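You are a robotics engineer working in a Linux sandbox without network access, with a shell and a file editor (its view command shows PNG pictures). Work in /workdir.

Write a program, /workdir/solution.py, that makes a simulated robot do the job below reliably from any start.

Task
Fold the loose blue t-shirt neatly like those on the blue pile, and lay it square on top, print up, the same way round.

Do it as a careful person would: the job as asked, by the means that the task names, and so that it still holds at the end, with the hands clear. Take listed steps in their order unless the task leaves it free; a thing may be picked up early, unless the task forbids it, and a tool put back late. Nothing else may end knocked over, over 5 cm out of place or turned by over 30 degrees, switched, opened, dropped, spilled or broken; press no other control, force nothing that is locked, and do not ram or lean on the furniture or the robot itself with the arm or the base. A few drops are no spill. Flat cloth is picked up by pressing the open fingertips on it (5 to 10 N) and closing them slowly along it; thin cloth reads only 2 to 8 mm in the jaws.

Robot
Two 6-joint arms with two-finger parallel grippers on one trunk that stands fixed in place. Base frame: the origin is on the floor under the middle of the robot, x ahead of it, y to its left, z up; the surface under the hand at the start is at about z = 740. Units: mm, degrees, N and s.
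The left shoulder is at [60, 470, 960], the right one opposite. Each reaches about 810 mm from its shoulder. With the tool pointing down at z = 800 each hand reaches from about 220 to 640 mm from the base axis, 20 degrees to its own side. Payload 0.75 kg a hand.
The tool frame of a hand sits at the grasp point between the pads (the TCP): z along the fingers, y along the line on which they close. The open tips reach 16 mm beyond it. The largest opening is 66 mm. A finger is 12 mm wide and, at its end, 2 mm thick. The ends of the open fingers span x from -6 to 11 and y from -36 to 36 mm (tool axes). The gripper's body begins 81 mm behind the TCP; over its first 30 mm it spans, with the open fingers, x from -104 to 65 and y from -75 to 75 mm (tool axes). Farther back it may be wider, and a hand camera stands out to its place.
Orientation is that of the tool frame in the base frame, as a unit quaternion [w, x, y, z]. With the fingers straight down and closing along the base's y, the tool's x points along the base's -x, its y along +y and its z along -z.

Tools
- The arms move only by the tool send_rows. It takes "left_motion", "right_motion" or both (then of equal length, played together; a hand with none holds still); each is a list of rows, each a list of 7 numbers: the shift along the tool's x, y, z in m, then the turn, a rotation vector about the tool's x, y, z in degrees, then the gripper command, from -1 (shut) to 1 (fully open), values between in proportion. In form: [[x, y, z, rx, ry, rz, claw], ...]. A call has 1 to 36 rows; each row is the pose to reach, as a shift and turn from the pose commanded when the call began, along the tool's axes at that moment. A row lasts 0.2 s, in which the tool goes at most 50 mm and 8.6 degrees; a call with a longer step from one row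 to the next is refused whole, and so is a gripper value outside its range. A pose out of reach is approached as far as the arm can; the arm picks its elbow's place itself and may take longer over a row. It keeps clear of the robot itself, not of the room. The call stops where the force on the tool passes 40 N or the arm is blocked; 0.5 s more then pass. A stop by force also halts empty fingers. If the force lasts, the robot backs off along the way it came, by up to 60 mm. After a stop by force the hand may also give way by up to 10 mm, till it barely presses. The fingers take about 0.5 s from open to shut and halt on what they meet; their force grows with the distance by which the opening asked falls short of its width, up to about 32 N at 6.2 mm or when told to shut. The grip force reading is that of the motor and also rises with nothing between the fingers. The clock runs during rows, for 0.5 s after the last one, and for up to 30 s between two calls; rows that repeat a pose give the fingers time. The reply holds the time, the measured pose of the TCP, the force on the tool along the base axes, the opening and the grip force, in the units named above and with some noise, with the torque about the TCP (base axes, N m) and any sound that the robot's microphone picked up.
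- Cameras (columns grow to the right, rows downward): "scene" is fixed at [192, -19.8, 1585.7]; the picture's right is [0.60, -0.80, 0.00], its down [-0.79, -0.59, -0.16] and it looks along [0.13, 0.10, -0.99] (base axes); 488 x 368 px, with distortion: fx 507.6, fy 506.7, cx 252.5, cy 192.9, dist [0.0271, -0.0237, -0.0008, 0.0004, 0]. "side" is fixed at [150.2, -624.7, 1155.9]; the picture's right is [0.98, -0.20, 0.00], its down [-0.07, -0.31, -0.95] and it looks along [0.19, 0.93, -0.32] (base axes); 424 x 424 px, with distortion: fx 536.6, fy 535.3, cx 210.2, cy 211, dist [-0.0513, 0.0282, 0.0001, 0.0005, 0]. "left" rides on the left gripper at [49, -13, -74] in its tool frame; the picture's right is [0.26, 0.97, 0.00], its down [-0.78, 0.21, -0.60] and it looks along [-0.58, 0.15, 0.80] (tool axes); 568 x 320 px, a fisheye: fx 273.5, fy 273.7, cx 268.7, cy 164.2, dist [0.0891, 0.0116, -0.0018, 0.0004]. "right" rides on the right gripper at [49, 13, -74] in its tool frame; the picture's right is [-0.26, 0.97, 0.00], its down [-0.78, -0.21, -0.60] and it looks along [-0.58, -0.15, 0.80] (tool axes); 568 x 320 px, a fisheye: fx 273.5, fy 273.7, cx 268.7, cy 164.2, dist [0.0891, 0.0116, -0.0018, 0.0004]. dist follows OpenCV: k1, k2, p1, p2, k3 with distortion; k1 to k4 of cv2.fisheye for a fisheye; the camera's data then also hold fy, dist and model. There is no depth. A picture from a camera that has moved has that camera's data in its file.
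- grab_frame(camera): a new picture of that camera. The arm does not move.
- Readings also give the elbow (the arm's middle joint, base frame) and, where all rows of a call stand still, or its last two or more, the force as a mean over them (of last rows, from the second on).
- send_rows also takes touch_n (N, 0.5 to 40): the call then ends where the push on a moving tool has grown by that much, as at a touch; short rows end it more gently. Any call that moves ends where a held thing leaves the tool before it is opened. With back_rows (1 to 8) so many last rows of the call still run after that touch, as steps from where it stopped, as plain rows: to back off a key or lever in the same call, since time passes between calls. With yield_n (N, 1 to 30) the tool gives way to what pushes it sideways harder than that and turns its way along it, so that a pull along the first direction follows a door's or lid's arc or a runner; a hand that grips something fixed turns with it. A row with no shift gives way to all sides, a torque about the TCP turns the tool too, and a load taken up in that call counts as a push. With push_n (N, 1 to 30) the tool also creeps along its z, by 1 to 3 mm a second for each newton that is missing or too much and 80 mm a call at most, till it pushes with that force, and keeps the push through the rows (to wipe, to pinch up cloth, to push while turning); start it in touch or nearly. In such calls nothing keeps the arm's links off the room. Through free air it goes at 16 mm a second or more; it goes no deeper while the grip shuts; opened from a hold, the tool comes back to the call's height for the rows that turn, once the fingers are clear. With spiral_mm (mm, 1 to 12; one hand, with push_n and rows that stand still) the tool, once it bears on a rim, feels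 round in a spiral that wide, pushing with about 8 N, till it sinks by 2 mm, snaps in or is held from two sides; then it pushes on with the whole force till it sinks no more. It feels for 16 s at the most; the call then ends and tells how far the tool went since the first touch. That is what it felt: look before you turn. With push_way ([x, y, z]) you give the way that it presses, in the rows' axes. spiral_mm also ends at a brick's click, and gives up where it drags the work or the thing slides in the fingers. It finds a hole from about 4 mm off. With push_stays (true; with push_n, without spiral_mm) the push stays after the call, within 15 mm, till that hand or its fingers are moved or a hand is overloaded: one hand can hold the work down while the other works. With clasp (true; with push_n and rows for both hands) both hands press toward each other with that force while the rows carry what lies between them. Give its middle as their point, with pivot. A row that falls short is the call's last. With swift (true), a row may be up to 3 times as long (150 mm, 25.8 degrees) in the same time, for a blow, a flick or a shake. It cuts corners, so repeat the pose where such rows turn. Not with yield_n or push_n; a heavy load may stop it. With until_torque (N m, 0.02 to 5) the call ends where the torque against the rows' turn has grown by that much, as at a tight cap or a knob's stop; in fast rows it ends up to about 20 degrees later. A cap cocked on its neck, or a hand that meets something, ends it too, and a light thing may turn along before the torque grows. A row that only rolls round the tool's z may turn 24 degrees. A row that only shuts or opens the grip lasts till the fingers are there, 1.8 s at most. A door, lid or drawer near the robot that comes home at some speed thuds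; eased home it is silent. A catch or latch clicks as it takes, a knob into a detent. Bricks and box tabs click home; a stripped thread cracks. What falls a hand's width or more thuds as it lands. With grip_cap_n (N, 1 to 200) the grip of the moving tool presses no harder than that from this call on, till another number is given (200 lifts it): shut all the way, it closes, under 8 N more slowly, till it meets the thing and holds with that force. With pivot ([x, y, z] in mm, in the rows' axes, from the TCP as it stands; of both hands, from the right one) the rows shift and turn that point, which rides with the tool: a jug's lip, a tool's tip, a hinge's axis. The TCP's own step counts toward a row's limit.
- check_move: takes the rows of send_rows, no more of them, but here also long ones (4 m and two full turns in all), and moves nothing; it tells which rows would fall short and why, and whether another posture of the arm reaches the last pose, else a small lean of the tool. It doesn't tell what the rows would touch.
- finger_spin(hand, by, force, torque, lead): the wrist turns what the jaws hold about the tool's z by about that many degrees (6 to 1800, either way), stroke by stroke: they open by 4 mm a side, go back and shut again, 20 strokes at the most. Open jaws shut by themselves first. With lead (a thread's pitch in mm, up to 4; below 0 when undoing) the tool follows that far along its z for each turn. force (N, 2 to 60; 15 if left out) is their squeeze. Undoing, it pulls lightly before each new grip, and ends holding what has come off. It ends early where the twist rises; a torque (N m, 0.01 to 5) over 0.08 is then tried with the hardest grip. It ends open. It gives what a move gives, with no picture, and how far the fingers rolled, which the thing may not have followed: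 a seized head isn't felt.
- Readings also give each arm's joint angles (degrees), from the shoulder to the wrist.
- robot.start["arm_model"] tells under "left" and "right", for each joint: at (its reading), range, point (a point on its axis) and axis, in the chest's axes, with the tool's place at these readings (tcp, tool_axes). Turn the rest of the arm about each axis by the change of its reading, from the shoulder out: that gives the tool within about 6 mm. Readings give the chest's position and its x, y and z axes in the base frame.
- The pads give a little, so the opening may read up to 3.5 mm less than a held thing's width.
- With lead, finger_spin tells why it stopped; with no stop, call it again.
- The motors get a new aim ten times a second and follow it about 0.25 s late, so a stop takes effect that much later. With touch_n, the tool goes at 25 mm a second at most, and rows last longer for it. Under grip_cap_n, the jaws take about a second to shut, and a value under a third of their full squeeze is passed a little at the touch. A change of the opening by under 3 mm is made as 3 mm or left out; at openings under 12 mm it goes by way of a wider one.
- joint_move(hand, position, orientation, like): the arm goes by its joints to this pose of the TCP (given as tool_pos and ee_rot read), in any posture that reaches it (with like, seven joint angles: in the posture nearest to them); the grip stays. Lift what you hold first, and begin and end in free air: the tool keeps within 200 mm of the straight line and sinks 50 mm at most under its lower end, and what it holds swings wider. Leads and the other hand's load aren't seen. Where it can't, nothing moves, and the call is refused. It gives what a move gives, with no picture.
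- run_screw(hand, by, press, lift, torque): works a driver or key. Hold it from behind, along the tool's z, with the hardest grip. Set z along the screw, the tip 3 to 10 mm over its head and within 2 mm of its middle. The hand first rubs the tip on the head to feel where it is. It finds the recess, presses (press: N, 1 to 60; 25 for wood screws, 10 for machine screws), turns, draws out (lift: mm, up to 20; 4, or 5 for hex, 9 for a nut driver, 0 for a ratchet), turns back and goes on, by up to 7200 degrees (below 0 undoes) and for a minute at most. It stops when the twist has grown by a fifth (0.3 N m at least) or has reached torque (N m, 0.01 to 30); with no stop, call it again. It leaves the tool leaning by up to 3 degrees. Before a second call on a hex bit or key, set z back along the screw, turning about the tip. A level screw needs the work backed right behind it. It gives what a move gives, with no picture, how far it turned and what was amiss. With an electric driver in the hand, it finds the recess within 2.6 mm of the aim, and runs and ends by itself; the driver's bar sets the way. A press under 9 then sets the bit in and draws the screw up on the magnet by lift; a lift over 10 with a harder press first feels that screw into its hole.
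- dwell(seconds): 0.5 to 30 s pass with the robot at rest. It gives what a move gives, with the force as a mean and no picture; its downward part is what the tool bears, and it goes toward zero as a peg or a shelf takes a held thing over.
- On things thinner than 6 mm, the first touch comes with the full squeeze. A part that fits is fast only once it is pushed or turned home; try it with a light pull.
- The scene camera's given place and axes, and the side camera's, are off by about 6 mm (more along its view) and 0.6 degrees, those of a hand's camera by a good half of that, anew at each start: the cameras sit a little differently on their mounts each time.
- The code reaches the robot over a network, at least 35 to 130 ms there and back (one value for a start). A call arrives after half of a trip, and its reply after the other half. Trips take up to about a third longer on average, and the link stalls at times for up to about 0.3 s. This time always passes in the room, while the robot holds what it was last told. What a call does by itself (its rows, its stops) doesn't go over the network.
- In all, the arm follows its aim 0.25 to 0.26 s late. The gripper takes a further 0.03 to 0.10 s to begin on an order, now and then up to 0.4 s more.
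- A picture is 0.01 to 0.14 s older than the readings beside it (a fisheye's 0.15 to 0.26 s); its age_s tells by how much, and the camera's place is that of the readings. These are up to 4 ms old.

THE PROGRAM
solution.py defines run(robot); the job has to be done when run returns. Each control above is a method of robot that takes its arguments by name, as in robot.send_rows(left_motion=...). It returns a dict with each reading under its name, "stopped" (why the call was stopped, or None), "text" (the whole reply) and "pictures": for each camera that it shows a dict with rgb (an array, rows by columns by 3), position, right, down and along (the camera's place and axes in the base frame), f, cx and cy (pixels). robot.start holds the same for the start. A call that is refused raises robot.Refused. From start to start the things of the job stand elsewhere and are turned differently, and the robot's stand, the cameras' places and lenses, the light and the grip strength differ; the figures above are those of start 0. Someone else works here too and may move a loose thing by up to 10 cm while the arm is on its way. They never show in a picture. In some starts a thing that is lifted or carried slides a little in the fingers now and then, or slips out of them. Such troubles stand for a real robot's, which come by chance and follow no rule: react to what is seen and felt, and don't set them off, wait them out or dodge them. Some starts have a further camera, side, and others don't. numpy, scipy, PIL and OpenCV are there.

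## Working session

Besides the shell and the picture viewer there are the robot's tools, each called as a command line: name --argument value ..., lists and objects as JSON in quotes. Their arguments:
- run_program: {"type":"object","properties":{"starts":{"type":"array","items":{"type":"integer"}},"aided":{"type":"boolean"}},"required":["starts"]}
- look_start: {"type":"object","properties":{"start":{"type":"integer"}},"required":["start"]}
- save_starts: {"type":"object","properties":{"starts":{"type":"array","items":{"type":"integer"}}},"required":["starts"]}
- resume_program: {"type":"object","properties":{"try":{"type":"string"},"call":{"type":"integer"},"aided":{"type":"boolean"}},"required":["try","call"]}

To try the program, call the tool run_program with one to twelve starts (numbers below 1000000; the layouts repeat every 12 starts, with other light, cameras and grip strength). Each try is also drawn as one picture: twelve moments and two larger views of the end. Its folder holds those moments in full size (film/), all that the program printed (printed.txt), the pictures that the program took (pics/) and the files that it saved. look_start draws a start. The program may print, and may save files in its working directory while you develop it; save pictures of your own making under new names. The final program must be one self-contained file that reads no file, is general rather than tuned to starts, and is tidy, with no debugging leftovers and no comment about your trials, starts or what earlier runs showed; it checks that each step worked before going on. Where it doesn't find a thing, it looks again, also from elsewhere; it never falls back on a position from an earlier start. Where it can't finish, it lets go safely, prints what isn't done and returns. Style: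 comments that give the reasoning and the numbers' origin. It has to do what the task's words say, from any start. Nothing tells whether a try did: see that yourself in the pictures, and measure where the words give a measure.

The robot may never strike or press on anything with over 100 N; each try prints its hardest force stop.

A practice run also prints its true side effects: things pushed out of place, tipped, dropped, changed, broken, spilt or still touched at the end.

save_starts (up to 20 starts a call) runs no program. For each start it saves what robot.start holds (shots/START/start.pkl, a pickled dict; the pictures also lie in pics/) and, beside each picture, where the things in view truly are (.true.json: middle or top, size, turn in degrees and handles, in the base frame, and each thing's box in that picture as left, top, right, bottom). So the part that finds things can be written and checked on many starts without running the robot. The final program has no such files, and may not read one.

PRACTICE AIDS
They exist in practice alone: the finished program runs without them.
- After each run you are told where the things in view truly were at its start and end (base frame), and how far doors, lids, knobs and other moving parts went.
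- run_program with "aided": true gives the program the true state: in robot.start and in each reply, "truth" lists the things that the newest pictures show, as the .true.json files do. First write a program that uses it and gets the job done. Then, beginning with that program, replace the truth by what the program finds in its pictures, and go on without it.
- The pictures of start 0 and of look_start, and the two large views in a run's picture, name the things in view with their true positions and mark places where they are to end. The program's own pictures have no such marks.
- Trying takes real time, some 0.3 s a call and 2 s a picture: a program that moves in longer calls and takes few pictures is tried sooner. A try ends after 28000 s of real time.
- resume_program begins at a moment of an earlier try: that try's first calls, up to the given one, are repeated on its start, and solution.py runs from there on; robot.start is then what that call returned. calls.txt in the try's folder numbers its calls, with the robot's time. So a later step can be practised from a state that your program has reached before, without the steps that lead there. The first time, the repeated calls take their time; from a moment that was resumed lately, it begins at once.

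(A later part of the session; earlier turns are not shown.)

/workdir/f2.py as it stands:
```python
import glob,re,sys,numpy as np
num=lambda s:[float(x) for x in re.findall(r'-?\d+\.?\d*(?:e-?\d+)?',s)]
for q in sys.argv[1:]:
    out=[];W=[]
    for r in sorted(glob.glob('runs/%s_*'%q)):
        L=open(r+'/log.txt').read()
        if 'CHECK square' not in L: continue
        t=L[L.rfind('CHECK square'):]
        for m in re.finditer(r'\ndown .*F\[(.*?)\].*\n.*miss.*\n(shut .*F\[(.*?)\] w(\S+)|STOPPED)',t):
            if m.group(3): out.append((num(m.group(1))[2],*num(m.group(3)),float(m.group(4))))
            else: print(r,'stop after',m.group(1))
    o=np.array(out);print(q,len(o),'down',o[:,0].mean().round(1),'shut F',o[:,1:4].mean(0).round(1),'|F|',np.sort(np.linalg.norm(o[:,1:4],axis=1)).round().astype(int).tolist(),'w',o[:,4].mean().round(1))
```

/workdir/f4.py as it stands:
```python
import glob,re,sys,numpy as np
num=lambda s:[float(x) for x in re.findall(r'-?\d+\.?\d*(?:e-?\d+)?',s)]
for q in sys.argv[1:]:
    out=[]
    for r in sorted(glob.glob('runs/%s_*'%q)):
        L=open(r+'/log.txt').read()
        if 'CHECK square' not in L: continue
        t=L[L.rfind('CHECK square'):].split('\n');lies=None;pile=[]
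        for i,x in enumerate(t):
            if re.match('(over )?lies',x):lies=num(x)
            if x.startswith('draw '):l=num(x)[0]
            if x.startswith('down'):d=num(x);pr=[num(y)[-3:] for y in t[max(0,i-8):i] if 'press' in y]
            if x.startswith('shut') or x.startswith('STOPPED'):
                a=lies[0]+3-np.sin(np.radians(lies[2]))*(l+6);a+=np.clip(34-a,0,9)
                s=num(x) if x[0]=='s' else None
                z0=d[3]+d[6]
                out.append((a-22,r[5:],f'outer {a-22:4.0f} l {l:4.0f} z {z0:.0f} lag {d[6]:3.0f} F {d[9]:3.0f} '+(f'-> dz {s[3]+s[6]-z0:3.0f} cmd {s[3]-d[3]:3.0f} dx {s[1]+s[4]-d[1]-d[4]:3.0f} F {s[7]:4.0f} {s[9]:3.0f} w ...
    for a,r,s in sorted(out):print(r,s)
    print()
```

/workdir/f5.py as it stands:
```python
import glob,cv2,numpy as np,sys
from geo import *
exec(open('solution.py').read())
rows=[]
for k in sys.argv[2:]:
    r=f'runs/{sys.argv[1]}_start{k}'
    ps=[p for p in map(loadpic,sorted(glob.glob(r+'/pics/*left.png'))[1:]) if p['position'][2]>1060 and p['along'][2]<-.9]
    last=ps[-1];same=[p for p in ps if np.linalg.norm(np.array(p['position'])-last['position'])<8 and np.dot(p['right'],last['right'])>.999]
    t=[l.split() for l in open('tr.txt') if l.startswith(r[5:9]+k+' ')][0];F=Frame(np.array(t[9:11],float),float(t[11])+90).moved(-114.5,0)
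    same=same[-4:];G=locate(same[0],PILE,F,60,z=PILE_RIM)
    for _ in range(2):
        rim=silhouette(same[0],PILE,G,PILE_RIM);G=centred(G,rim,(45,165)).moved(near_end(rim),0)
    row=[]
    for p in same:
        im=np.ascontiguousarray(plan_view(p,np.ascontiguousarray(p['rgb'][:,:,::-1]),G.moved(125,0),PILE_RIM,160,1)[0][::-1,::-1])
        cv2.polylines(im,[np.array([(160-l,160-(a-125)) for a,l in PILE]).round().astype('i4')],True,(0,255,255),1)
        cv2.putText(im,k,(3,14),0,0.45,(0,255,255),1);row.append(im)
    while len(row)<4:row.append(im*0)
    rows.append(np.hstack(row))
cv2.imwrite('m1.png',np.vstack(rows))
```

```bash
cd /workdir; python z4.py 100; python f2.py 100; python f7.py 100 | cut -c1-200; python f4.py 100; grep -h -B2 -A2 "STOPPED" runs/100*/log.txt | grep -v "press \[" | cut -c1-170; cat runs/100*/printed.txt
```

```text
100_start228 w ['4.7', '4.3', '4.0', '4.0'] lies [[51, 7, -6], [37, 1, -1], [-1, 0, 1]] print ['1.0', '0.9', '0.77'] top ['841'] []
100_start229 w ['7.3', '5.9', '6.7', '6.4'] lies [[42, 16, -20], [40, 17, -20], [8, -21, 8]] print ['0.89', '0.75', '0.74'] top ['838'] []
100_start230 w ['3.9', '3.6', '3.6', '3.5'] lies [[50, 0, -3], [36, -6, 1], [2, -7, 1]] print ['0.87', '0.71', '0.69'] top ['841'] []
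100_start231 w ['4.5', '4.2', '3.8', '3.5'] lies [[52, -5, 2], [35, -8, 2], [2, -6, -2]] print ['0.94', '0.71', '0.66'] top ['846'] []
100_start232 w ['3.9', '3.4', '4.9', '3.9'] lies [[52, -3, 0], [35, -4, 0], [-1, 5, -5]] print ['1.0', '0.94', '0.9'] top ['846'] []
100_start233 w ['7.0', '6.4', '3.9', '3.6'] lies [[53, 3, -5], [36, 1, -2], [-2, 0, -2]] print ['0.93', '0.83', '0.76'] top ['842'] []
100_start234 w ['4.0', '3.9', '1.7', '1.6', '6.6', '6.6'] lies [[60, 2, -6], [37, -2, -1], [16, -3, 0], [0, -1, -1]] print ['0.94', '0.83', '0.91', '0.79'] top ['840'] ['STOPPED', 'STOP']
100_start235 w ['3.7', '3.4', '4.8', '4.8'] lies [[54, -5, 2], [38, -3, 1], [-5, -4, 1]] print ['0.92', '0.84', '0.7'] top ['844'] []
100_start236 w ['3.0', '3.0', '3.8', '3.4'] lies [[43, -2, 1], [37, -2, 1], [-4, 1, -1]] print ['0.85', '0.71', '0.61'] top ['840'] []
100_start237 w ['5.5', '4.9', '5.9', '5.5'] lies [[63, -8, 1], [41, -4, 0], [5, 1, 0]] print ['0.99', '0.74', '0.62'] top ['842'] ['STOPPED', 'STOP']
100_start238 w ['3.2', '2.9', '4.0', '3.6', '4.4', '4.2'] lies [[49, -5, 0], [45, -4, 0], [33, -3, -1], [5, 4, 0]] print ['0.88', '0.78', '0.64', '0.7'] top ['842'] ['STOPPED', 'STOP']
100_start239 w ['3.7', '3.6', '3.7', '3.4'] lies [[60, -7, 7], [33, -7, 4], [-3, -1, -1]] print ['0.99', '0.87', '0.83'] top ['841'] []
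runs/100_start234 stop after -1.  1. 14.
runs/100_start237 stop after -1. -0. 15.
runs/100_start238 stop after -3.  0. 14.
100 26 down 14.8 shut F [-7.4 -0.5 17.6] |F| [13, 13, 14, 15, 15, 16, 16, 16, 16, 17, 17, 17, 17, 17, 17, 18, 18, 19, 20, 24, 25, 26, 27, 27, 31, 33] w 4.5
100_start228 neck-hem [-13 -13   2   5] hemw [155 154 146 147] round L R [11 17] end L R [17  4] w 11.5 11.5 got [102.0, 68.0] n 0
100_start229 neck-hem [-14 -17   8  14] hemw [123 124 128 129] round L R [30 46] end L R [40 25] w 11.1 10.5 got [102.0, 73.0] n 0
100_start230 neck-hem [-22 -26  -6  -6] hemw [142 143 140 139] round L R [27  2] end L R [23 16] w 10.9 10.4 got [101.0, 76.0] n 0
100_start231 neck-hem [-22 -26  -8  -8] hemw [142 142 136 134] round L R [19 32] end L R [32 22] w 11.5 10.1 got [103.0, 74.0] n 0
100_start232 neck-hem [-35 -39 -17 -17] hemw [149 149 143 148] round L R [16 42] end L R [20 31] w 7.8 7.3 got [104.0, 81.0] n 0
100_start233 neck-hem [-13 -16  -4  -3] hemw [149 148 140 139] round L R [19 16] end L R [25 26] w 9.0 8.4 got [102.0, 67.0] n 0
100_start234 neck-hem [-21 -24  -9 -12] hemw [147 147 117 122] round L R [18 34] end L R [41 40] w 8.8 8.5 got [102.0, 69.0] n 0
100_start235 neck-hem [-6 -9  1  1] hemw [130 130 127 124] round L R [36 24] end L R [34 27] w 9.9 8.8 got [101.0, 71.0] n 0
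100_start236 neck-hem [-16 -18  -3 -11] hemw [155 154 152 151] round L R [16 15] end L R [25 19] w 9.5 8.7 got [104.0, 74.0] n 0
100_start237 neck-hem [-25 -26   0   3] hemw [150 150 159 163] round L R [ 7 32] end L R [-2 -3] w 8.8 8.6 got [102.0, 71.0] n 0
100_start238 neck-hem [-37 -42 -24 -24] hemw [156 157 148 150] round L R [ 5 30] end L R [19 26] w 8.9 8.6 got [102.0, 73.0] n 0
100_start239 neck-hem [-17 -22  -2  -5] hemw [156 155 148 153] round L R [16 28] end L R [21 20] w 8.2 7.5 got [101.0, 78.0] n 0
[-20.1 -23.2  -5.2  -5.3 146.2 146.3 140.2 141.6  18.4  26.3  24.6  21.2
   9.7   9.1 102.2  72.9]
[ 8.8  9.4  8.4  9.9 10.1  9.7 11.3 12.1  8.5 11.8 11.  11.2  1.2  1.2
  1.   3.9]
end off [0.72, 0.76, 0.95, 1.0, -0.58, -0.6, -0.16, -0.2, 0.45, 0.05, 0.08, -0.42, 0.53, 0.54, -0.38, -0.38]
tow shift [-0.32, -0.28, 0.19, 0.41, -0.34, -0.31, 0.15, 0.22, -0.09, 0.52, -0.28, -0.36, 0.16, 0.25, -0.07, 0.21]
100_start234 outer    6 l    5 z 805 lag   4 F  16 -> dz  -1 cmd   0 dx  10 F  -14  20 w 6.6
100_start239 outer   14 l   -5 z 804 lag   6 F  15 -> dz   2 cmd   0 dx  18 F   -5  15 w 3.7
100_start238 outer   14 l   15 z 801 lag   3 F  15 -> dz   3 cmd   0 dx  14 F  -16  27 w 4.4
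100_start231 outer   16 l    5 z 803 lag   3 F  13 -> dz   2 cmd   0 dx  20 F   -6  12 w 3.8
100_start232 outer   16 l   10 z 800 lag   2 F  15 -> dz   4 cmd   0 dx  26 F   -4  20 w 4.9
100_start230 outer   17 l   10 z 801 lag   5 F  14 -> dz   3 cmd   0 dx  22 F   -4  18 w 3.6
100_start233 outer   17 l    5 z 804 lag   6 F  12 -> dz   1 cmd   0 dx  21 F   -4  14 w 3.9
100_start236 outer   18 l   -5 z 804 lag   8 F  13 -> dz   1 cmd   0 dx  21 F   -5  14 w 3.8
100_start234 outer   18 l    5 z 804 lag   5 F  14 STOP
100_start234 outer   18 l    5 z 805 lag   4 F  16 -> dz   1 cmd   4 dx  11 F  -12  12 w 1.7
100_start228 outer   18 l    5 z 806 lag   5 F  13 -> dz   0 cmd   0 dx  21 F   -6  18 w 4.0
100_start235 outer   19 l   -5 z 805 lag   5 F  14 -> dz   1 cmd   1 dx  20 F   -1  13 w 4.8
100_start237 outer   22 l   10 z 802 lag   5 F  17 -> dz   3 cmd   4 dx  20 F   -5  16 w 5.9
100_start237 outer   22 l   10 z 803 lag   6 F  15 STOP
100_start236 outer   24 l   -5 z 803 lag   9 F  14 -> dz   2 cmd   1 dx  21 F   -5  13 w 3.0
100_start238 outer   26 l   10 z 801 lag   2 F  13 -> dz   3 cmd   0 dx  13 F  -18  28 w 4.0
100_start238 outer   30 l   10 z 801 lag   5 F  20 -> dz   3 cmd   5 dx  15 F  -15  22 w 3.2
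100_start238 outer   30 l   10 z 801 lag   6 F  14 STOP
100_start230 outer   32 l   10 z 802 lag   5 F  14 -> dz   2 cmd   0 dx  21 F   -5  15 w 3.9
100_start231 outer   33 l    0 z 802 lag   4 F  14 -> dz   2 cmd   0 dx  22 F   -3  18 w 4.5
100_start232 outer   33 l   10 z 799 lag   3 F  15 -> dz   5 cmd   1 dx  22 F   -4  24 w 3.9
100_start228 outer   34 l   10 z 806 lag   5 F  17 -> dz   0 cmd   1 dx  18 F   -6  15 w 4.7
100_start235 outer   35 l    0 z 805 lag   6 F  16 -> dz   1 cmd   1 dx  18 F   -6  16 w 3.7
100_start233 outer   36 l   15 z 805 lag   6 F  13 -> dz   1 cmd   0 dx  19 F   -6  15 w 7.0
100_start229 outer   37 l   40 z 807 lag   7 F  16 -> dz   1 cmd   1 dx  17 F   -4  16 w 6.7
100_start229 outer   39 l   40 z 806 lag   6 F  18 -> dz   2 cmd   2 dx  17 F   -8  15 w 7.3
100_start239 outer   41 l  -10 z 804 lag   8 F  14 -> dz   2 cmd   1 dx  19 F   -5  16 w 3.7
100_start234 outer   43 l   15 z 805 lag   5 F  12 -> dz   1 cmd   0 dx  14 F  -15  21 w 4.0
100_start237 outer   44 l    5 z 802 lag   6 F  16 -> dz   3 cmd   1 dx  15 F  -11  25 w 5.5

down t 186.1 | l [330. 480. 799.] e[ 4. -3.  5.] F[-1.  1. 14.] w43.3
  miss left [0. 1.]
STOPPED stopped in row 1 (left hand): the force on the tool passed its limit at 43 N (the readings are from after the stop); the commanded pose is now the measured one ti
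STOP in shut
  look left [-2. -1.] -2 0.93 lag [1. 1. 3.] tilt 0.0 az 90.0 rise -2
--
down t 163.9 | l [479. 121. 730.] e[ 3.  1. 12.] F[-4.  4. 14.] w66.1
  miss left [ 1. -1.]
STOPPED stopped in row 1 (left hand): the force on the tool passed its limit at 40 N (the readings are from after the stop); the commanded pose is now the measured one ti
STOP in shut
  look left [ 0. -1.] -6 0.96 lag [ 0.  4. -2.] tilt 0.0 az 0.0 rise -2
--
down t 194.3 | l [325. 435. 797.] e[ 5. -4.  6.] F[-1. -0. 15.] w43.9
  miss left [-2.  2.]
STOPPED stopped in row 1 (left hand): the force on the tool passed its limit at 44 N (the readings are from after the stop); the commanded pose is now the measured one ti
STOP in shut
  look left [-5. -1.] 0 0.96 lag [0. 2. 3.] tilt 0.0 az 90.0 rise -4
--
down t 180.0 | l [312. 411. 795.] e[ 3. -3.  6.] F[-3.  0. 14.] w43.9
  miss left [-1. -1.]
STOPPED stopped in row 1 (left hand): the force on the tool passed its limit at 40 N (the readings are from after the stop); the commanded pose is now the measured one ti
STOP in shut
  look left [-3. -1.] 2 0.96 lag [2. 2. 0.] tilt 0.0 az 90.0 rise -6
```

View /workdir/m1.png

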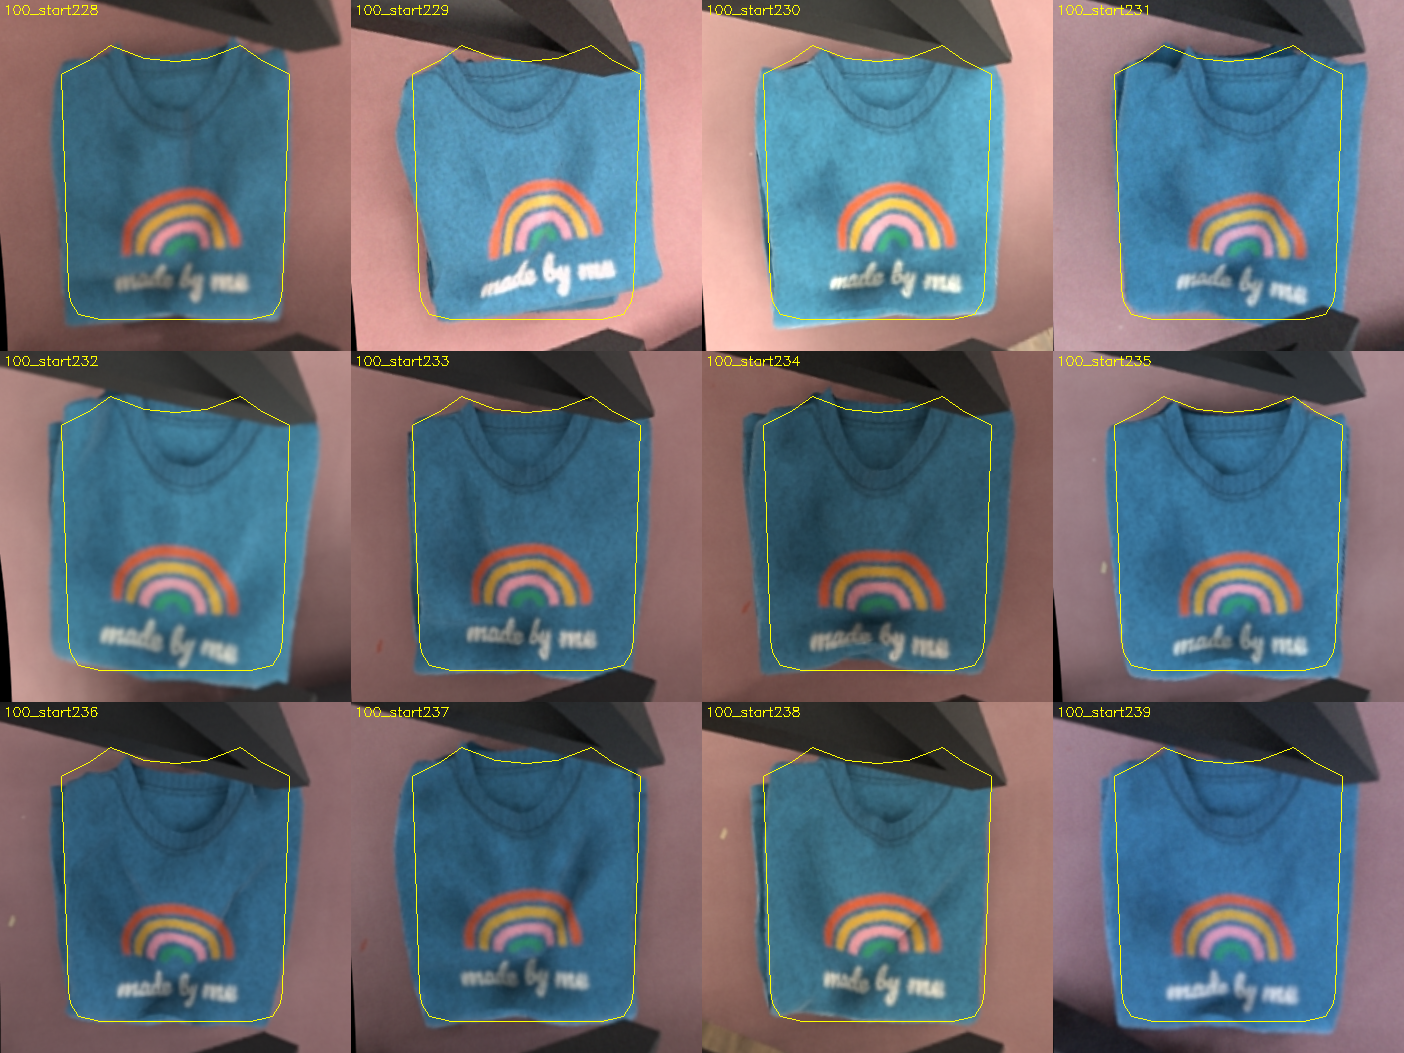

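```bash
cd /workdir; python t21.py 100 | cut -c1-170; sed -n '/CHECK square/,$p' runs/100_start229/log.txt | grep -v "press \[" | cut -c1-220; grep -h "^PILE" runs/100_start232/log.txt runs/096_start18*/log.txt runs/096_start19*/log.txt | awk '{printf "%s %s %s%s", $2,$3,$4,($2=="end"?"\n":" | ")}'
```

```text
100_start228 T(59 12|257 -10) M(51 7|-12) 
      l10 pull -17. -2. P(34 4|-7) M(37 1|-2) T(46 8|248 2) 
      l5 pull -37. 0. P(0 1|1) M(-1 0|2) T(9 5|211 7) drag [0. 0. 0.] corners l [-78.  89. -77.  91.] top 841
100_start229 T(59 7|247 -16) M(42 16|-50) 
      l40 pull -10. -2. P(34 12|-43) M(40 17|-50) T(55 8|246 -15) 
      l40 pull -50. -18. P(2 -9|-15) M(8 -21|7) T(26 -16|215 8) drag [0. 0. 0.] corners l [-104.   72.  -87.  104.] top 838
100_start230 T(52 5|252 0) M(50 0|-8) 
      l10 pull -16. 0. P(34 -1|-6) M(36 -6|-3) T(38 1|240 6) 
      l10 pull -36. 6. P(0 1|0) M(2 -7|-3) T(3 -1|206 7) drag [ 1. -1.  0.] corners l [-83.  82. -81.  95.] top 841
100_start231 T(61 -6|256 -1) M(52 -5|2) 
      l0 pull -18. 2. P(34 -3|1) M(35 -8|0) T(42 -8|233 0) 
      l5 pull -35. 6. P(0 -1|0) M(2 -6|-11) T(7 -6|198 -5) drag [4. 0. 0.] corners l [ -83.   72. -100.   89.] top 846
100_start232 T(62 0|253 -1) M(52 -3|-3) 
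      l10 pull -18. 2. P(34 -1|-1) M(35 -4|-2) T(39 -2|237 -3) 
      l10 pull -35. 6. P(0 2|0) M(-1 5|-10) T(-4 3|188 -5) drag [12. -2.  0.] corners l [ -84.   90. -104.   95.] top 846
100_start233 T(58 6|254 -5) M(53 3|-13) 
      l15 pull -20. 0. P(34 3|-6) M(36 1|-4) T(40 3|242 2) 
      l5 pull -36. 0. P(0 1|0) M(-2 0|-5) T(2 4|200 4) drag [0. 0. 0.] corners l [-79.  86. -91.  99.] top 842
100_start234 T(68 7|255 -11) M(60 2|-17) 
      l15 pull -26. 0. P(34 1|-8) M(37 -2|-5) T(46 5|237 2) 
      l5 pull -37. 0. P(0 -2|-1) STOPP M(16 -3|-3) T(26 2|219 3) 
      l5 pull -16. 0. P(0 -3|-1) M(0 -1|-3) T(6 3|200 5) drag [2. 1. 0.] corners l [-77.  83. -97. 107.] top 840
100_start235 T(70 1|256 10) M(54 -5|3) 
      l0 pull -20. 2. P(34 -3|1) M(38 -3|1) T(48 -1|248 7) 
      l-5 pull -39. 0. P(0 -2|-1) M(-5 -4|0) T(4 -3|201 1) drag [0. 0. 0.] corners l [-83.  77. -92.  93.] top 844
100_start236 T(70 5|254 3) M(43 -2|1) 
      l-5 pull -9. 0. P(34 -2|0) M(37 -2|2) T(59 7|248 7) 
      l-5 pull -37. 0. P(0 -2|-1) M(-4 1|-3) T(16 10|209 5) drag [ 1. -1.  1.] corners l [-70.  91. -93. 103.] top 840
100_start237 T(63 -12|263 0) M(63 -8|-3) 
      l5 pull -28. 3. P(34 -5|-2) M(41 -4|-3) T(39 -12|247 0) 
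      l10 pull -41. 6. P(0 2|0) STOPP M(5 1|1) T(-2 -8|203 9) drag [4. 0. 0.] corners l [-89.  73. -70.  88.] top 842
100_start238 T(56 -2|253 -4) M(49 -5|-3) 
      l10 pull -15. 2. P(34 -3|-1) STOPP M(45 -4|-4) T(48 0|240 4) 
      l10 pull -11. 1. P(34 -2|-2) M(33 -3|-5) T(36 3|228 4) 
      l15 pull -33. 6. P(0 3|0) M(5 4|2) T(5 10|196 12) drag [ 5. -1.  1.] corners l [-69.  88. -86. 110.] top 842
100_start239 T(66 1|258 11) M(60 -7|15) 
      l-10 pull -27. 3. P(34 -3|8) M(33 -7|6) T(39 0|238 9) 
      l-5 pull -33. 6. P(0 1|1) M(-3 -1|-3) T(1 2|201 4) drag [1. 1. 0.] corners l [-79.  83. -93. 101.] top 841
[  6.    0.3 202.3   4.4] [7.7 7.2 6.9 5. ]
CHECK square 130
rainbow 0.89 (array([98.,  2.]), -7.0)
  print [40.  4.] -7
MARK over 23
PILE over [373.0, 536.0, 792.0] -26.0
TRUTH over {'corners': [[437, 383, 809], [534, 544, 828], [372, 649, 809], [281, 484, 806]], 'top_z': 845, 'own_corners': [[506, 527, 804], [441, 417, 793], [457, 529, 815], [419, 510, 807]], 'neck': [492, 471, 796]}
over lies [42. 16.] -20.0
  look left [-2. 12.] -4 0.96 lag [ 2. -2.  1.] tilt 0.0 az 90.0 rise 0
draw 40 [-10.  -2.   0.] plan (array([34., 12.]), -16.4)
  look left [ 2. -1.] 0 0.97 lag [ 2. -2.  3.] tilt 0.0 az 90.0 rise 0
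down t 193.4 | l [353. 628. 800.] e[ 5. -2.  6.] F[-2. -0. 18.] w43.4
  miss left [-1.  1.]
shut t 196.2 | l [371. 618. 802.] e[4. 2. 6.] F[-8. -1. 15.] w7.3
drawn t 197.9 | l [359. 623. 820.] e[ 3. -5. -5.] F[ 8.  4. -2.] w5.9
rainbow 0.75 (array([94., -4.]), -4.0)
  print [37. -5.] -4
lies [40. 17.] -20.3 [74. 85. 48. 24.]
MARK laid 23
PILE laid [373.0, 536.0, 792.0] -26.0
TRUTH laid {'corners': [[437, 383, 811], [532, 547, 829], [365, 647, 808], [280, 491, 805]], 'top_z': 838, 'own_corners': [[506, 526, 804], [441, 416, 793], [456, 530, 816], [420, 509, 807]], 'neck': [493, 472, 798]}
draw 40 [-50. -18.   0.] plan (array([ 2., -9.]), -1.8)
  look left [ 2. -1.] 0 0.97 lag [ 2. -2.  3.] tilt 0.0 az 90.0 rise 0
down t 208.6 | l [352. 630. 800.] e[ 6. -1.  7.] F[-2. -0. 16.] w43.3
  miss left [-2.  0.]
shut t 211.5 | l [370. 621. 801.] e[5. 1. 7.] F[-4.  1. 16.] w6.7
drawn t 213.3 | l [316. 630. 820.] e[ 3. -5. -4.] F[ 8.  4. -3.] w6.4
rainbow 0.74 (array([ 66., -18.]), 10.0)
  print [ 10. -33.] 10
lies [  8. -21.] 8.3 [23. 11. 22. 30.]
MARK laid 23
PILE laid [373.0, 536.0, 792.0] -26.0
TRUTH laid {'corners': [[441, 406, 825], [493, 593, 807], [309, 647, 811], [263, 474, 804]], 'top_z': 838, 'own_corners': [[477, 556, 808], [442, 432, 807], [423, 552, 817], [396, 520, 807]], 'neck': [477, 504, 810]}
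MARK end 23
PILE end [373.0, 536.0, 792.0] -26.0
TRUTH end {'corners': [[441, 406, 825], [493, 593, 807], [309, 647, 811], [263, 474, 804]], 'top_z': 838, 'own_corners': [[477, 556, 808], [442, 432, 807], [423, 552, 817], [396, 520, 807]], 'neck': [477, 504, 810]}
pile [339.0, 468.0, | bare [339.0, 468.0, | over [339.0, 469.0, | laid [341.0, 468.0, | laid [351.0, 466.0, | end [351.0, 466.0,
pile [363.0, 419.0, | bare [363.0, 419.0, | over [363.0, 419.0, | laid [363.0, 419.0, | laid [363.0, 419.0, | end [363.0, 419.0,
pile [373.0, 536.0, | bare [373.0, 536.0, | over [373.0, 536.0, | laid [373.0, 536.0, | laid [373.0, 536.0, | end [373.0, 536.0,
pile [398.0, 500.0, | bare [398.0, 500.0, | over [398.0, 500.0, | laid [399.0, 499.0, | laid [400.0, 499.0, | end [400.0, 499.0,
pile [375.0, 505.0, | bare [375.0, 505.0, | over [375.0, 505.0, | laid [376.0, 504.0, | laid [378.0, 504.0, | end [378.0, 504.0,
pile [339.0, 468.0, | bare [339.0, 468.0, | over [339.0, 468.0, | laid [341.0, 468.0, | laid [346.0, 466.0, | end [346.0, 466.0,
pile [395.0, 393.0, | bare [395.0, 393.0, | over [395.0, 393.0, | laid [395.0, 393.0, | laid [396.0, 393.0, | end [396.0, 393.0,
pile [398.0, 495.0, | bare [398.0, 495.0, | over [398.0, 495.0, | laid [399.0, 495.0, | laid [399.0, 495.0, | end [399.0, 495.0,
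pile [377.0, 410.0, | bare [377.0, 410.0, | over [377.0, 410.0, | laid [377.0, 410.0, | laid [378.0, 410.0, | end [378.0, 410.0,
pile [408.0, 385.0, | bare [408.0, 385.0, | over [408.0, 385.0, | laid [408.0, 385.0, | end [408.0, 385.0,
pile [388.0, 442.0, | bare [388.0, 442.0, | over [388.0, 442.0, | laid [389.0, 442.0, | laid [389.0, 442.0, | end [389.0, 442.0,
pile [371.0, 412.0, | bare [371.0, 412.0, | over [371.0, 412.0, | laid [374.0, 411.0, | laid [378.0, 412.0, | end [378.0, 412.0,
pile [344.0, 496.0, | bare [344.0, 496.0, | over [344.0, 496.0, | laid [344.0, 496.0, | laid [345.0, 497.0, | end [345.0, 497.0,
```

```bash
cd /workdir; echo "100_229 375 533 477 556 442 432 477 504 373 536 -116" >> tr.txt; python f5.py 100 229
```

```text
(no output)
```

View /workdir/m1.png

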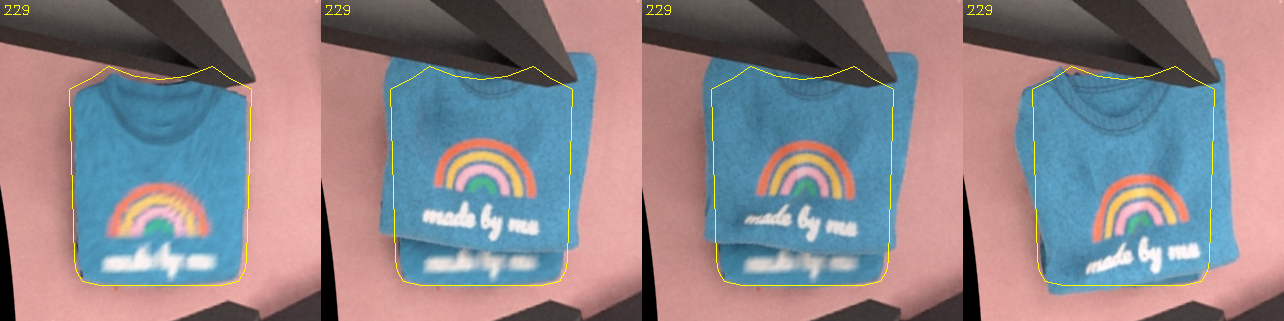

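```bash
cd /workdir; ls; cat src/e_lay.py; diff dev/src_098/c_grip.py src/c_grip.py; diff dev/src_098/e_lay.py src/e_lay.py; diff dev/src_098/d_fold.py src/d_fold.py; diff dev/src_098/f_run.py src/f_run.py
```

```text
an2.py
an3.py
an4.py
an5.py
an6.py
an7.py
cks.txt
cv.py
dev
e2.py
e3.py
e4.py
e5.py
e6.py
e7.py
ed.py
ev.py
ex.sh
f1.py
f2.py
f3.py
f4.py
f5.py
f6.py
f7.py
f8.py
f9.py
geo.py
h2.py
h3.py
h4.py
hl.py
hv.py
k1.py
lg.sh
log.txt
m.png
m087.png
m1.png
m2.png
mk.py
mm.py
mont.py
ms.py
nv.py
ov.py
pics
pv.py
rk.py
rs.py
runs
s2.sh
shots
sm.sh
solution.py
sq.py
src
start0
t1.py
t10.py
t11.py
t12.py
t13.py
t14.py
t15.py
t16.py
t17.py
t18.py
t19.py
t2.py
t20.py
t21.py
t22.py
t23.py
t24.py
t25.py
t26.py
t27.py
t28.py
t29.py
t3.py
t30.py
t31.py
t32.py
t33.py
t34.py
t35.py
t36.py
t4.py
t5.py
t6.py
t7.py
t8.py
t9.py
tm.py
tr.py
tr.txt
tv.py
tv2.py
v1.py
v2.py
v3.py
v4.py
var.sh
z1.py
z2.py
z3.py
z4.py
zv.py


# ------------------------------------------------------------------ laying

# The frame of a folded shirt has its origin in the middle of the fold and heads for the collar.
FOLDED = mirrored([(0, 94.5), (205, 94.5), (217, 68), (229, 53), (218, 25), (215, 0)])
# The shirts on the pile have rounder corners, and their rims stand out most 8 mm under their tops.
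PILE = mirrored([(0, 60), (4, 78), (14, 84), (25, 86), (196, 91), (208, 68), (219, 52), (209, 25), (206, 0)])
PILE_TOP = TABLE + 62       # three shirts of 21 mm
PILE_RIM = PILE_TOP - 8
# Lifted by its side, the shirt's open corner droops, and the pile's wall would tuck it under. So the
# shirt is towed on this much too far out, where that corner hangs past the pile, and drawn back after.
OVERHANG = 52
LAST_DRAW = 34      # so much of that is kept for a second pull, which corrects the first
# Pinching the fold, the hand moves inward by nearly a finger's stroke. The finger on the cloth then stays
# put, instead of dragging wrinkles into the upper half.
FOLD_GIVE = 20
BALANCE = 102       # from the fold to abreast of the middle of the weight
# The towing tips' height over the pile's top, by their place across it. They rise just before its wall at -95,
# and so high that the hand bears most of the shirt: dragged over that edge, it would draw the pile's top one along.
CLIMB = [(-150, -37), (-130, 10), (-110, 45), (-85, 75), (-55, 105), (-25, 118)]
# From there they sink on an arc round the shirt's trailing side, to a shirt's thickness up; by the way still to go.
SETTLE = [(-70, 118), (-42, 92), (-18, 58), (0, 18)]


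def find_packet(arms, frame):
    """The frame and the rim of the folded shirt, which lies about in this frame, and the picture of it."""
    frame, picture = find(arms, FOLDED, frame, SHIFTED, 32, TABLE + 14)
    rim = silhouette(picture, FOLDED, frame, TABLE + 14)
    fold = near_end(rim)
    log('packet', frame.moved(fold, 0).origin[:2].round(), frame.heading, np.ptp(rim, axis=0).round())  #DEV
    return frame.moved(fold, 0), rim - (fold, 0), picture


def find_mark(arms, frame):
    """Checks that the shirt lies folded with its print up. Gives its frame, and the rainbow's place in that."""
    frame, _, picture = find_packet(arms, frame)
    truth('half')  #DEV
    return frame, rainbow(picture, frame, TABLE + 28).origin[:2]


def find_pile(arms):
    """The frame of the pile's top shirt, to within the few centimetres that a hand's camera is off."""
    # The scene camera seldom sees the pile. These views cover the left hand's reach beside the shirt.
    for place in ((380, 460), (380, 660), (560, 460), (560, 660), (380, 280)):
        for _ in range(3):
            picture = look_down(arms, place)
            guess = Frame(place, 0).moved(-115, 0)
            frame, fit = match(picture, PILE, guess, (115, 0), 260, 180, range(-90, 90, 6), 6, PILE_RIM)
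            log('pile?', place, frame(115, 0)[:2].round(), frame.heading, round(fit, 2))  #DEV
            if fit < 0.6 or np.linalg.norm(frame(115, 0)[:2] - place) < 45:
                break
            place = frame(115, 0)[:2]
        frame, fit = match(picture, PILE, frame, (115, 0), 170, 12, np.arange(-6, 6.1), 1.5, PILE_RIM)
        log('pile', frame(115, 0)[:2].round(), frame.heading, round(fit, 2))  #DEV
        truth('pile')  #DEV
        if fit > 0.8:
            # The rainbow stands 55 mm from the fold; the other way round it would lie beyond the middle.
            if rainbow(picture, frame, PILE_TOP).origin[0] > 100 or abs(frame.heading) > 60:
                raise Trouble('the pile does not head away from the robot, as it must for the left hand')
            return frame
    raise Trouble('the pile was not found')


def gauge_pile(arms, frame):
    """A view from above the bare pile, and the pile's frame in it.

    The camera is a few degrees off, but alike each time in that view. So the shirt is later measured against this.
    """
    for _ in range(3):
        view = frame.moved(135, 12)     # the pile and the shirt's overhang then show between the fingers
        picture = look_down(arms, view.origin, view.heading)
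        frame = locate(picture, PILE, frame, SHIFTED, z=PILE_RIM)
        log('gauge', view.local(frame(135, 12)).round(), round(frame.heading - view.heading, 1))  #DEV
        if np.linalg.norm(frame(135, 12) - view.origin) < 18:
            break
    for _ in range(2):
        rim = silhouette(picture, PILE, frame, PILE_RIM)
        frame = centred(frame, rim, (45, 165)).moved(near_end(rim), 0)
    log('seen', freeze(frame))  #DEV
    truth('bare')  #DEV
    return view, frame


def survey_pile(arms, frame):
    """The pile's frame as the left hand reads it in the posture in which it lays the shirt down."""
    far = Spot('left', PILE, frame, (196, 91), 0, 66, 43, PILE_TOP, PILE_RIM)
    shoulder = sight(arms, far, (120, 70, 30))
    near = Spot('left', PILE, far.frame, (40, 86.5), 0, 66, 43, PILE_TOP, PILE_RIM, straight=True)
    heading = bearing(shoulder - sight(arms, near, (30,))) - bearing(far.edge - near.edge)
    arms.play({'left': near.above([90])})
    log('survey', Frame(shoulder, heading)(-86, -91).round(), round(heading, 1))  #DEV
    return Frame(shoulder, heading).moved(*-far.edge)


def turn_round(arms, frame, pile):
    """Tows the shirt by the middle of its fold to the pile's right, and swings it round there.

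    It follows like a trailer whose axle lies 152 mm behind the hand. So the way is planned for that
    axle: a swing to face the goal, a straight run, and a swing to the pile's heading.
    """
    arms.park(['left'])
    frame, rim, _ = find_packet(arms, frame)
    grip = Spot('left', rim, frame, (0, 0), -270, 44, 27, z=TABLE + 12, thick=30, roll=4, straight=True)
    pinch(arms, [grip], within=7, give=FOLD_GIVE)
    unmoved(arms, FOLDED, frame, 36, TABLE + 14)
    # 335 mm from the pile's axis the swinging hand clears it, even if the pile was seen 30 mm off.
    # From 410 to 560 mm out, the hand keeps off the base plate and in reach.
    drawbar, beside = 152, -335
    axle = drawbar + grip.got[0] + FOLD_GIVE - 8
    start, goal = grip.frame(axle, grip.got[1]), pile(axle + OVERHANG, beside)
    goal[0] = np.clip(goal[0], 410, 560)
    while pile.local(goal)[1] > beside:
        goal[1] -= 2
    # The shirt trails the hand's swing by 8 degrees. Headed farther to the right, its side would be out of reach.
    way, heading = bearing(goal - start), max(pile.heading, -8)
    axles = ([(start, t) for t in np.linspace(frame.heading - 180, way, 8)]
             + [(start + (goal - start) * u, way) for u in np.linspace(0, 1, 10)[1:]]
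             + [(goal, t) for t in np.linspace(way, heading + 188, 22)[1:]])
    arms.play({'left': [pose('left', at + drawbar * unit(t) + [0, 0, TABLE + 25], posture(t - 90), spare=35)
                        for at, t in axles]})
    show(arms, 'turned', ['left'])  #DEV
    let_go(arms, ['left'], 40, away={'left': 22 * unit(heading + 188)})
    arms.play({'left': [pose('left', np.r_[goal[:2], TABLE + 190], posture(20), 66)]})
    arms.park(['left'])
    return Frame(goal, heading).moved(-axle, 0)


def take_side(arms, frame, rim):
    """Pinches both halves at the shirt's left side, abreast of the middle of its weight."""
    # A straight side does not tell the place along it, so the hand first sights the fold's corner.
    corner = Spot('left', rim, frame, (0, side_at(rim, 1, 30)), 0, 44, 26, z=TABLE + 18, thick=30, roll=4)
    sight(arms, corner, (90, 50, 24))
    grip = Spot('left', rim, corner.frame, (BALANCE, side_at(rim, 1, BALANCE)), 0, 66, 56,
                z=TABLE + 12, thick=30, roll=4, straight=True)
    # One half alone reads about 4 mm in the jaws, and would be pulled off the other.
    pinch(arms, [grip], within=7, thinnest=5.5, give=10)
    unmoved(arms, FOLDED, frame, 36, TABLE + 14)
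    log('got', grip.got.round(), (grip.frame.origin - frame.origin).round())  #DEV
    return grip


def tow_onto(arms, frame, pile):
    """Tows the shirt by its side up onto the pile. Held so, it has its axle 130 mm behind the hand."""
    frame, rim, _ = find_packet(arms, frame)
    truth('round')  #DEV
    view, seen = gauge_pile(arms, pile)
    pile = survey_pile(arms, seen)
    log('P', pile.origin, pile.heading, 'W', frame.origin, frame.heading)  #DEV
    grip = take_side(arms, frame, rim)
    return tow_held(arms, grip, pile, view, seen)  #DEV
def tow_held(arms, grip, pile, view, seen):  #DEV
    check('held', arms, grip, pile, view, seen, MARK[0])  #DEV
    drawbar, last = 130, grip.got[1] - 12       # the jaws have gathered this much cloth, which spreads again
    begun, arrive = grip.frame.heading + 90, pile.heading + 90
    start = grip.frame(*grip.got) - drawbar * unit(begun)
    end = pile(grip.got[0] + OVERHANG, last) - drawbar * unit(arrive)
    # The axle runs on a Bezier curve that does its turning early, on the table, and meets the pile square.
    u, span = np.linspace(0, 1, 200)[:, None], np.linalg.norm(end - start)
    axle = ((1 - u) ** 3 * start + 3 * u * (1 - u) ** 2 * (start + 0.2 * span * unit(begun))
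            + 3 * u ** 2 * (1 - u) * (end - 0.6 * span * unit(arrive)) + u ** 3 * end)
    travel = np.array([bearing(step) for step in np.gradient(axle, axis=0)])
    tips = axle + drawbar * np.array([unit(t) for t in travel])
    profile = np.array(CLIMB + [(last + l, up) for l, up in SETTLE])
    tips[:, 2] = PILE_TOP + np.interp(pile.local(tips)[:, 1], *profile.T)
    length = np.r_[0, np.cumsum(np.linalg.norm(np.diff(tips, axis=0), axis=1))]
    picks = np.searchsorted(length, np.linspace(0, length[-1] - 1e-6, 2 + int(length[-1] / 34)))
    if PROBE: picks = probe_tow(arms, pile, grip, tips, travel, picks)  #DEV
    arms.play({'left': [pose('left', tips[i], posture(travel[i] - 90 + grip.azimuth), spare=35) for i in picks]})
    show(arms, 'laid', ['left'])  #DEV
    let_go(arms, ['left'], 40, away={'left': 28 * unit(arrive)})
    return pile, view, seen


def on_pile(arms, view, seen, mark):
    """The shirt's frame in the axes of the pile, which was seen so in this view.

    Blue on blue its fold is hard to see, but its rainbow stands at mark on it, and its sides show against the table.
    """
    picture = look_down(arms, view.origin, view.heading)
    # Towing draws the upper half, and the rainbow with it, 4 mm toward the fold and 8 mm to the left.
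    lies = rainbow(picture, seen, PILE_TOP + 28).moved(4 - mark[0], -8 - mark[1])
    log('  print', lies.origin[:2].round(), round(lies.heading))  #DEV
    # A finger hides what lies beyond the pile's far end.
    stations = 45, np.clip(190 - lies.origin[0], 110, 165)
    for _ in range(2):
        rim = silhouette(picture, FOLDED, seen.moved(*lies.origin[:2], lies.heading), PILE_TOP + 10)
        lies = centred(lies, rim, stations)
    if abs(lies(BALANCE, 0)[1]) > 60:
        raise Trouble('the shirt did not get onto the pile')
    # The towed side lies higher, and so looks 4 mm wider than it is.
    return lies.moved(0, -2)


def misfit(lies):
    """How far the corners of a shirt with this frame, in the pile's axes, are from lying evenly on it."""
    corners = FOLDED[[0, 1, -2, -1]]
    return np.linalg.norm(lies(*corners.T)[:, :2] - corners, axis=1)


def best_draw(lies):
    """The place on the fold to take, and the pull, that leave the shirt squarest. Off the middle, a pull turns it."""
    def end(l, pull):
        return dragged(lies, (18, l), pull, 65, BALANCE)

    # Each pull is made as long as it takes to bring the fold to the pile's; near a corner the grip is less sure.
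    plans = [(l, np.array([-lies.origin[0], aside, 0])) for l in range(-55, 41, 5) for aside in range(-30, 31, 6)]
    plans = [(l, pull - (end(l, pull).origin[0], 0, 0)) for l, pull in plans]
    return min(plans, key=lambda plan: (misfit(end(*plan)) ** 2).mean() + (plan[0] / 8) ** 2)


def sight_end(arms, pile):
    """The pile's frame as the left hand reads it in the posture in which it draws, from the near left corner."""
    corner = Spot('left', PILE, pile, (4, 80), 90, 54, 0, PILE_TOP + 5, PILE_RIM, thick=27, roll=4)
    corner.at = np.array([0, 60.0])
    sight(arms, corner, (90, 50, 24))
    return corner.frame


def draw_fold(arms, pile, lies):
    """Draws the shirt by its fold toward the pile's."""
    l, pull = best_draw(lies)
    # How a pull turns the shirt is sure only to 4 degrees in 50 mm. So a long one stops early, and is aimed anew.
    if lies.origin[0] > LAST_DRAW + 8:
        pull *= 1 - LAST_DRAW / lies.origin[0]
    log('draw', l, pull.round(), 'plan', (lambda f: (f.origin[:2].round(), round(f.heading, 1)))(dragged(lies, (18, l), pull, 65, BALANCE)))  #DEV
    grip = Spot('left', PILE, pile, (0, 45), 90, 44, 0, PILE_TOP + 5, PILE_RIM, thick=27, roll=4, straight=True)
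    # The jaws straddle the fold. The towed side lies thicker, which puts the middle of the drag 6 mm to the left.
    grip.at = lies(3, l + 6)[:2]
    # The outer finger is to stand 12 mm within the pile's round edge, on which it would snag.
    grip.at[0] += np.clip(12 + grip.opening / 2 - grip.at[0], 0, 9)
    pinch(arms, [grip], within=7, give=FOLD_GIVE)
    # The jaws have gathered the fold toward the inner finger; of that give, 8 mm are slack.
    way = grip.got + np.linspace((FOLD_GIVE, 0), pull[:2] + (FOLD_GIVE - 8, 0), 6)
    arms.play({'left': [pose('left', grip.frame(a, l, grip.top + grip.rise + 14), grip.rot) for a, l in way]})
    show(arms, 'drawn', ['left'])  #DEV
    let_go(arms, ['left'], 40, 55, away={'left': -22 * pile.axes[0]})


def draw_square(arms, pile, view, seen, mark):
    """Draws the shirt back until it lies square on the pile."""
    lies = persist(arms, on_pile, view, seen, mark)
    truth('over')  #DEV
    log('over lies', lies.origin[:2].round(), round(lies.heading, 1))  #DEV
    pile = persist(arms, sight_end, pile)
    for _ in range(4):
        if lies.origin[0] < 16:     # with less of the pile bare, the outer finger has nothing to stand on
            break
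        try:
            draw_fold(arms, pile, lies)
        except Trouble:
            log('TROUBLE', __import__('sys').exc_info()[1])  #DEV
            arms.clear()
        lies = persist(arms, on_pile, view, seen, mark)
        log('lies', lies.origin[:2].round(), round(lies.heading, 1), misfit(lies).round())  #DEV
        truth('laid')  #DEV
    truth('end')  #DEV
    # Its edges are to lie within 25 mm of the pile's.
    if np.abs(lies(*FOLDED.T)[:, :2] - FOLDED).max() > 25:
        raise Trouble('the shirt does not lie square on the pile')
152,153c152
<         # The give drives the outer finger into the cloth, so the hand rises a little with it.
<         ease = {s.hand: easing(arms, s.hand) + give / 20 + 3 * stops for s in spots}
---
>         ease = {s.hand: easing(arms, s.hand) + 3 * stops for s in spots}
158c157
<             if any(ease.values()):
---
>             if give or any(ease.values()):
17c17
< FOLD_GIVE = 19
---
> FOLD_GIVE = 20
9c9
< LEAD = 5                # the tow onto the pile shifts the upper half on the lower, so it is laid this far to the left
---
> LEAD = 12               # the tow onto the pile shifts the upper half on the lower, so it is laid this far to the left
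197,209c197,204
<     """How far the held corners lie to the left of their place over the hem, which may have swung aside.
< 
<     Each side of the hem shows to the scene camera and to the hand over it, unless an arm or the upper half hides it.
<     """
<     scene, tips, swung = arms.picture('scene'), {h: frame.local(arms.tip(h)) for h in HANDS}, []
<     for h, side in SIDE.items():
<         for picture, lanes, z in ((scene, np.arange(32, 70), TABLE + 8),
<                                   (arms.picture(h), tips[h][0] + np.arange(-35, 20), TABLE + 5)):
<             _, edge = edge_beyond(picture, frame.moved(0, 0, 90 * side), (45, 150), -side * lanes, z)
<             if len(edge) > 5:
<                 swung.append(side * (np.median(edge) - side_at(rim, side, 45)))
<     log('  swung', np.round(swung), 'tips', np.round([tips[h][1] for h in HANDS]))  #DEV
<     # One such measure is good to about 7 mm, and a stray one must not outweigh the others.
---
>     """How far the held corners lie to the left of the hem, which may have swung aside."""
>     picture, swung = arms.picture('scene'), []
>     for side in (1, -1):
>         # An arm may hide a side. Next to the lifted half, the hem's end spreads by 3 mm a side.
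>         _, edge = edge_beyond(picture, frame.moved(0, 0, 90 * side), (45, 150), -side * np.arange(32, 70))
>         if len(edge) > 5:
>             swung.append(side * (np.median(edge) - side_at(rim, side, 45) - 3))
>     log('  swung', np.round(swung), 'tips', np.round([frame.local(arms.tip(h))[1] for h in HANDS]))  #DEV
211c206
<     return np.clip((tips['left'][1] + tips['right'][1]) / 2 - swing - LEAD, -20, 20)
---
>     return np.mean([frame.local(arms.tip(h))[1] for h in HANDS]) - swing
232,233c227,228
< def carry_corner(frame, corner):
<     """The poses in which a hand carries its shoulder corner over toward the hem."""
---
> def carry_corner(frame, corner, lead):
>     """The poses in which a hand carries its shoulder corner over toward the hem, and by lead to the left."""
239c234
<     landing = frame(begin + end - corner.got[0], corner.got[1] + LEAD - 9 * side)
---
>     landing = frame(begin + end - corner.got[0], corner.got[1] + lead - 9 * side)
255c250,252
<     arms.play({corner.hand: carry_corner(frame, corner) for corner in corners})
---
>     # The hands' cameras found the corners a little aside; over half of that error is the same at the hem.
>     lead = LEAD + 0.6 * np.mean([frame.local(corner.frame.origin)[1] for corner in corners])
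>     arms.play({corner.hand: carry_corner(frame, corner, lead) for corner in corners})
258,259c255,256
<     aside = misalignment(arms, frame, rim)
<     log('  aside', np.round([aside, aside]))  #DEV
---
>     aside = np.clip(misalignment(arms, frame, rim) - lead, -20, 20)
>     log('  aside', np.round([aside, lead]))  #DEV
```

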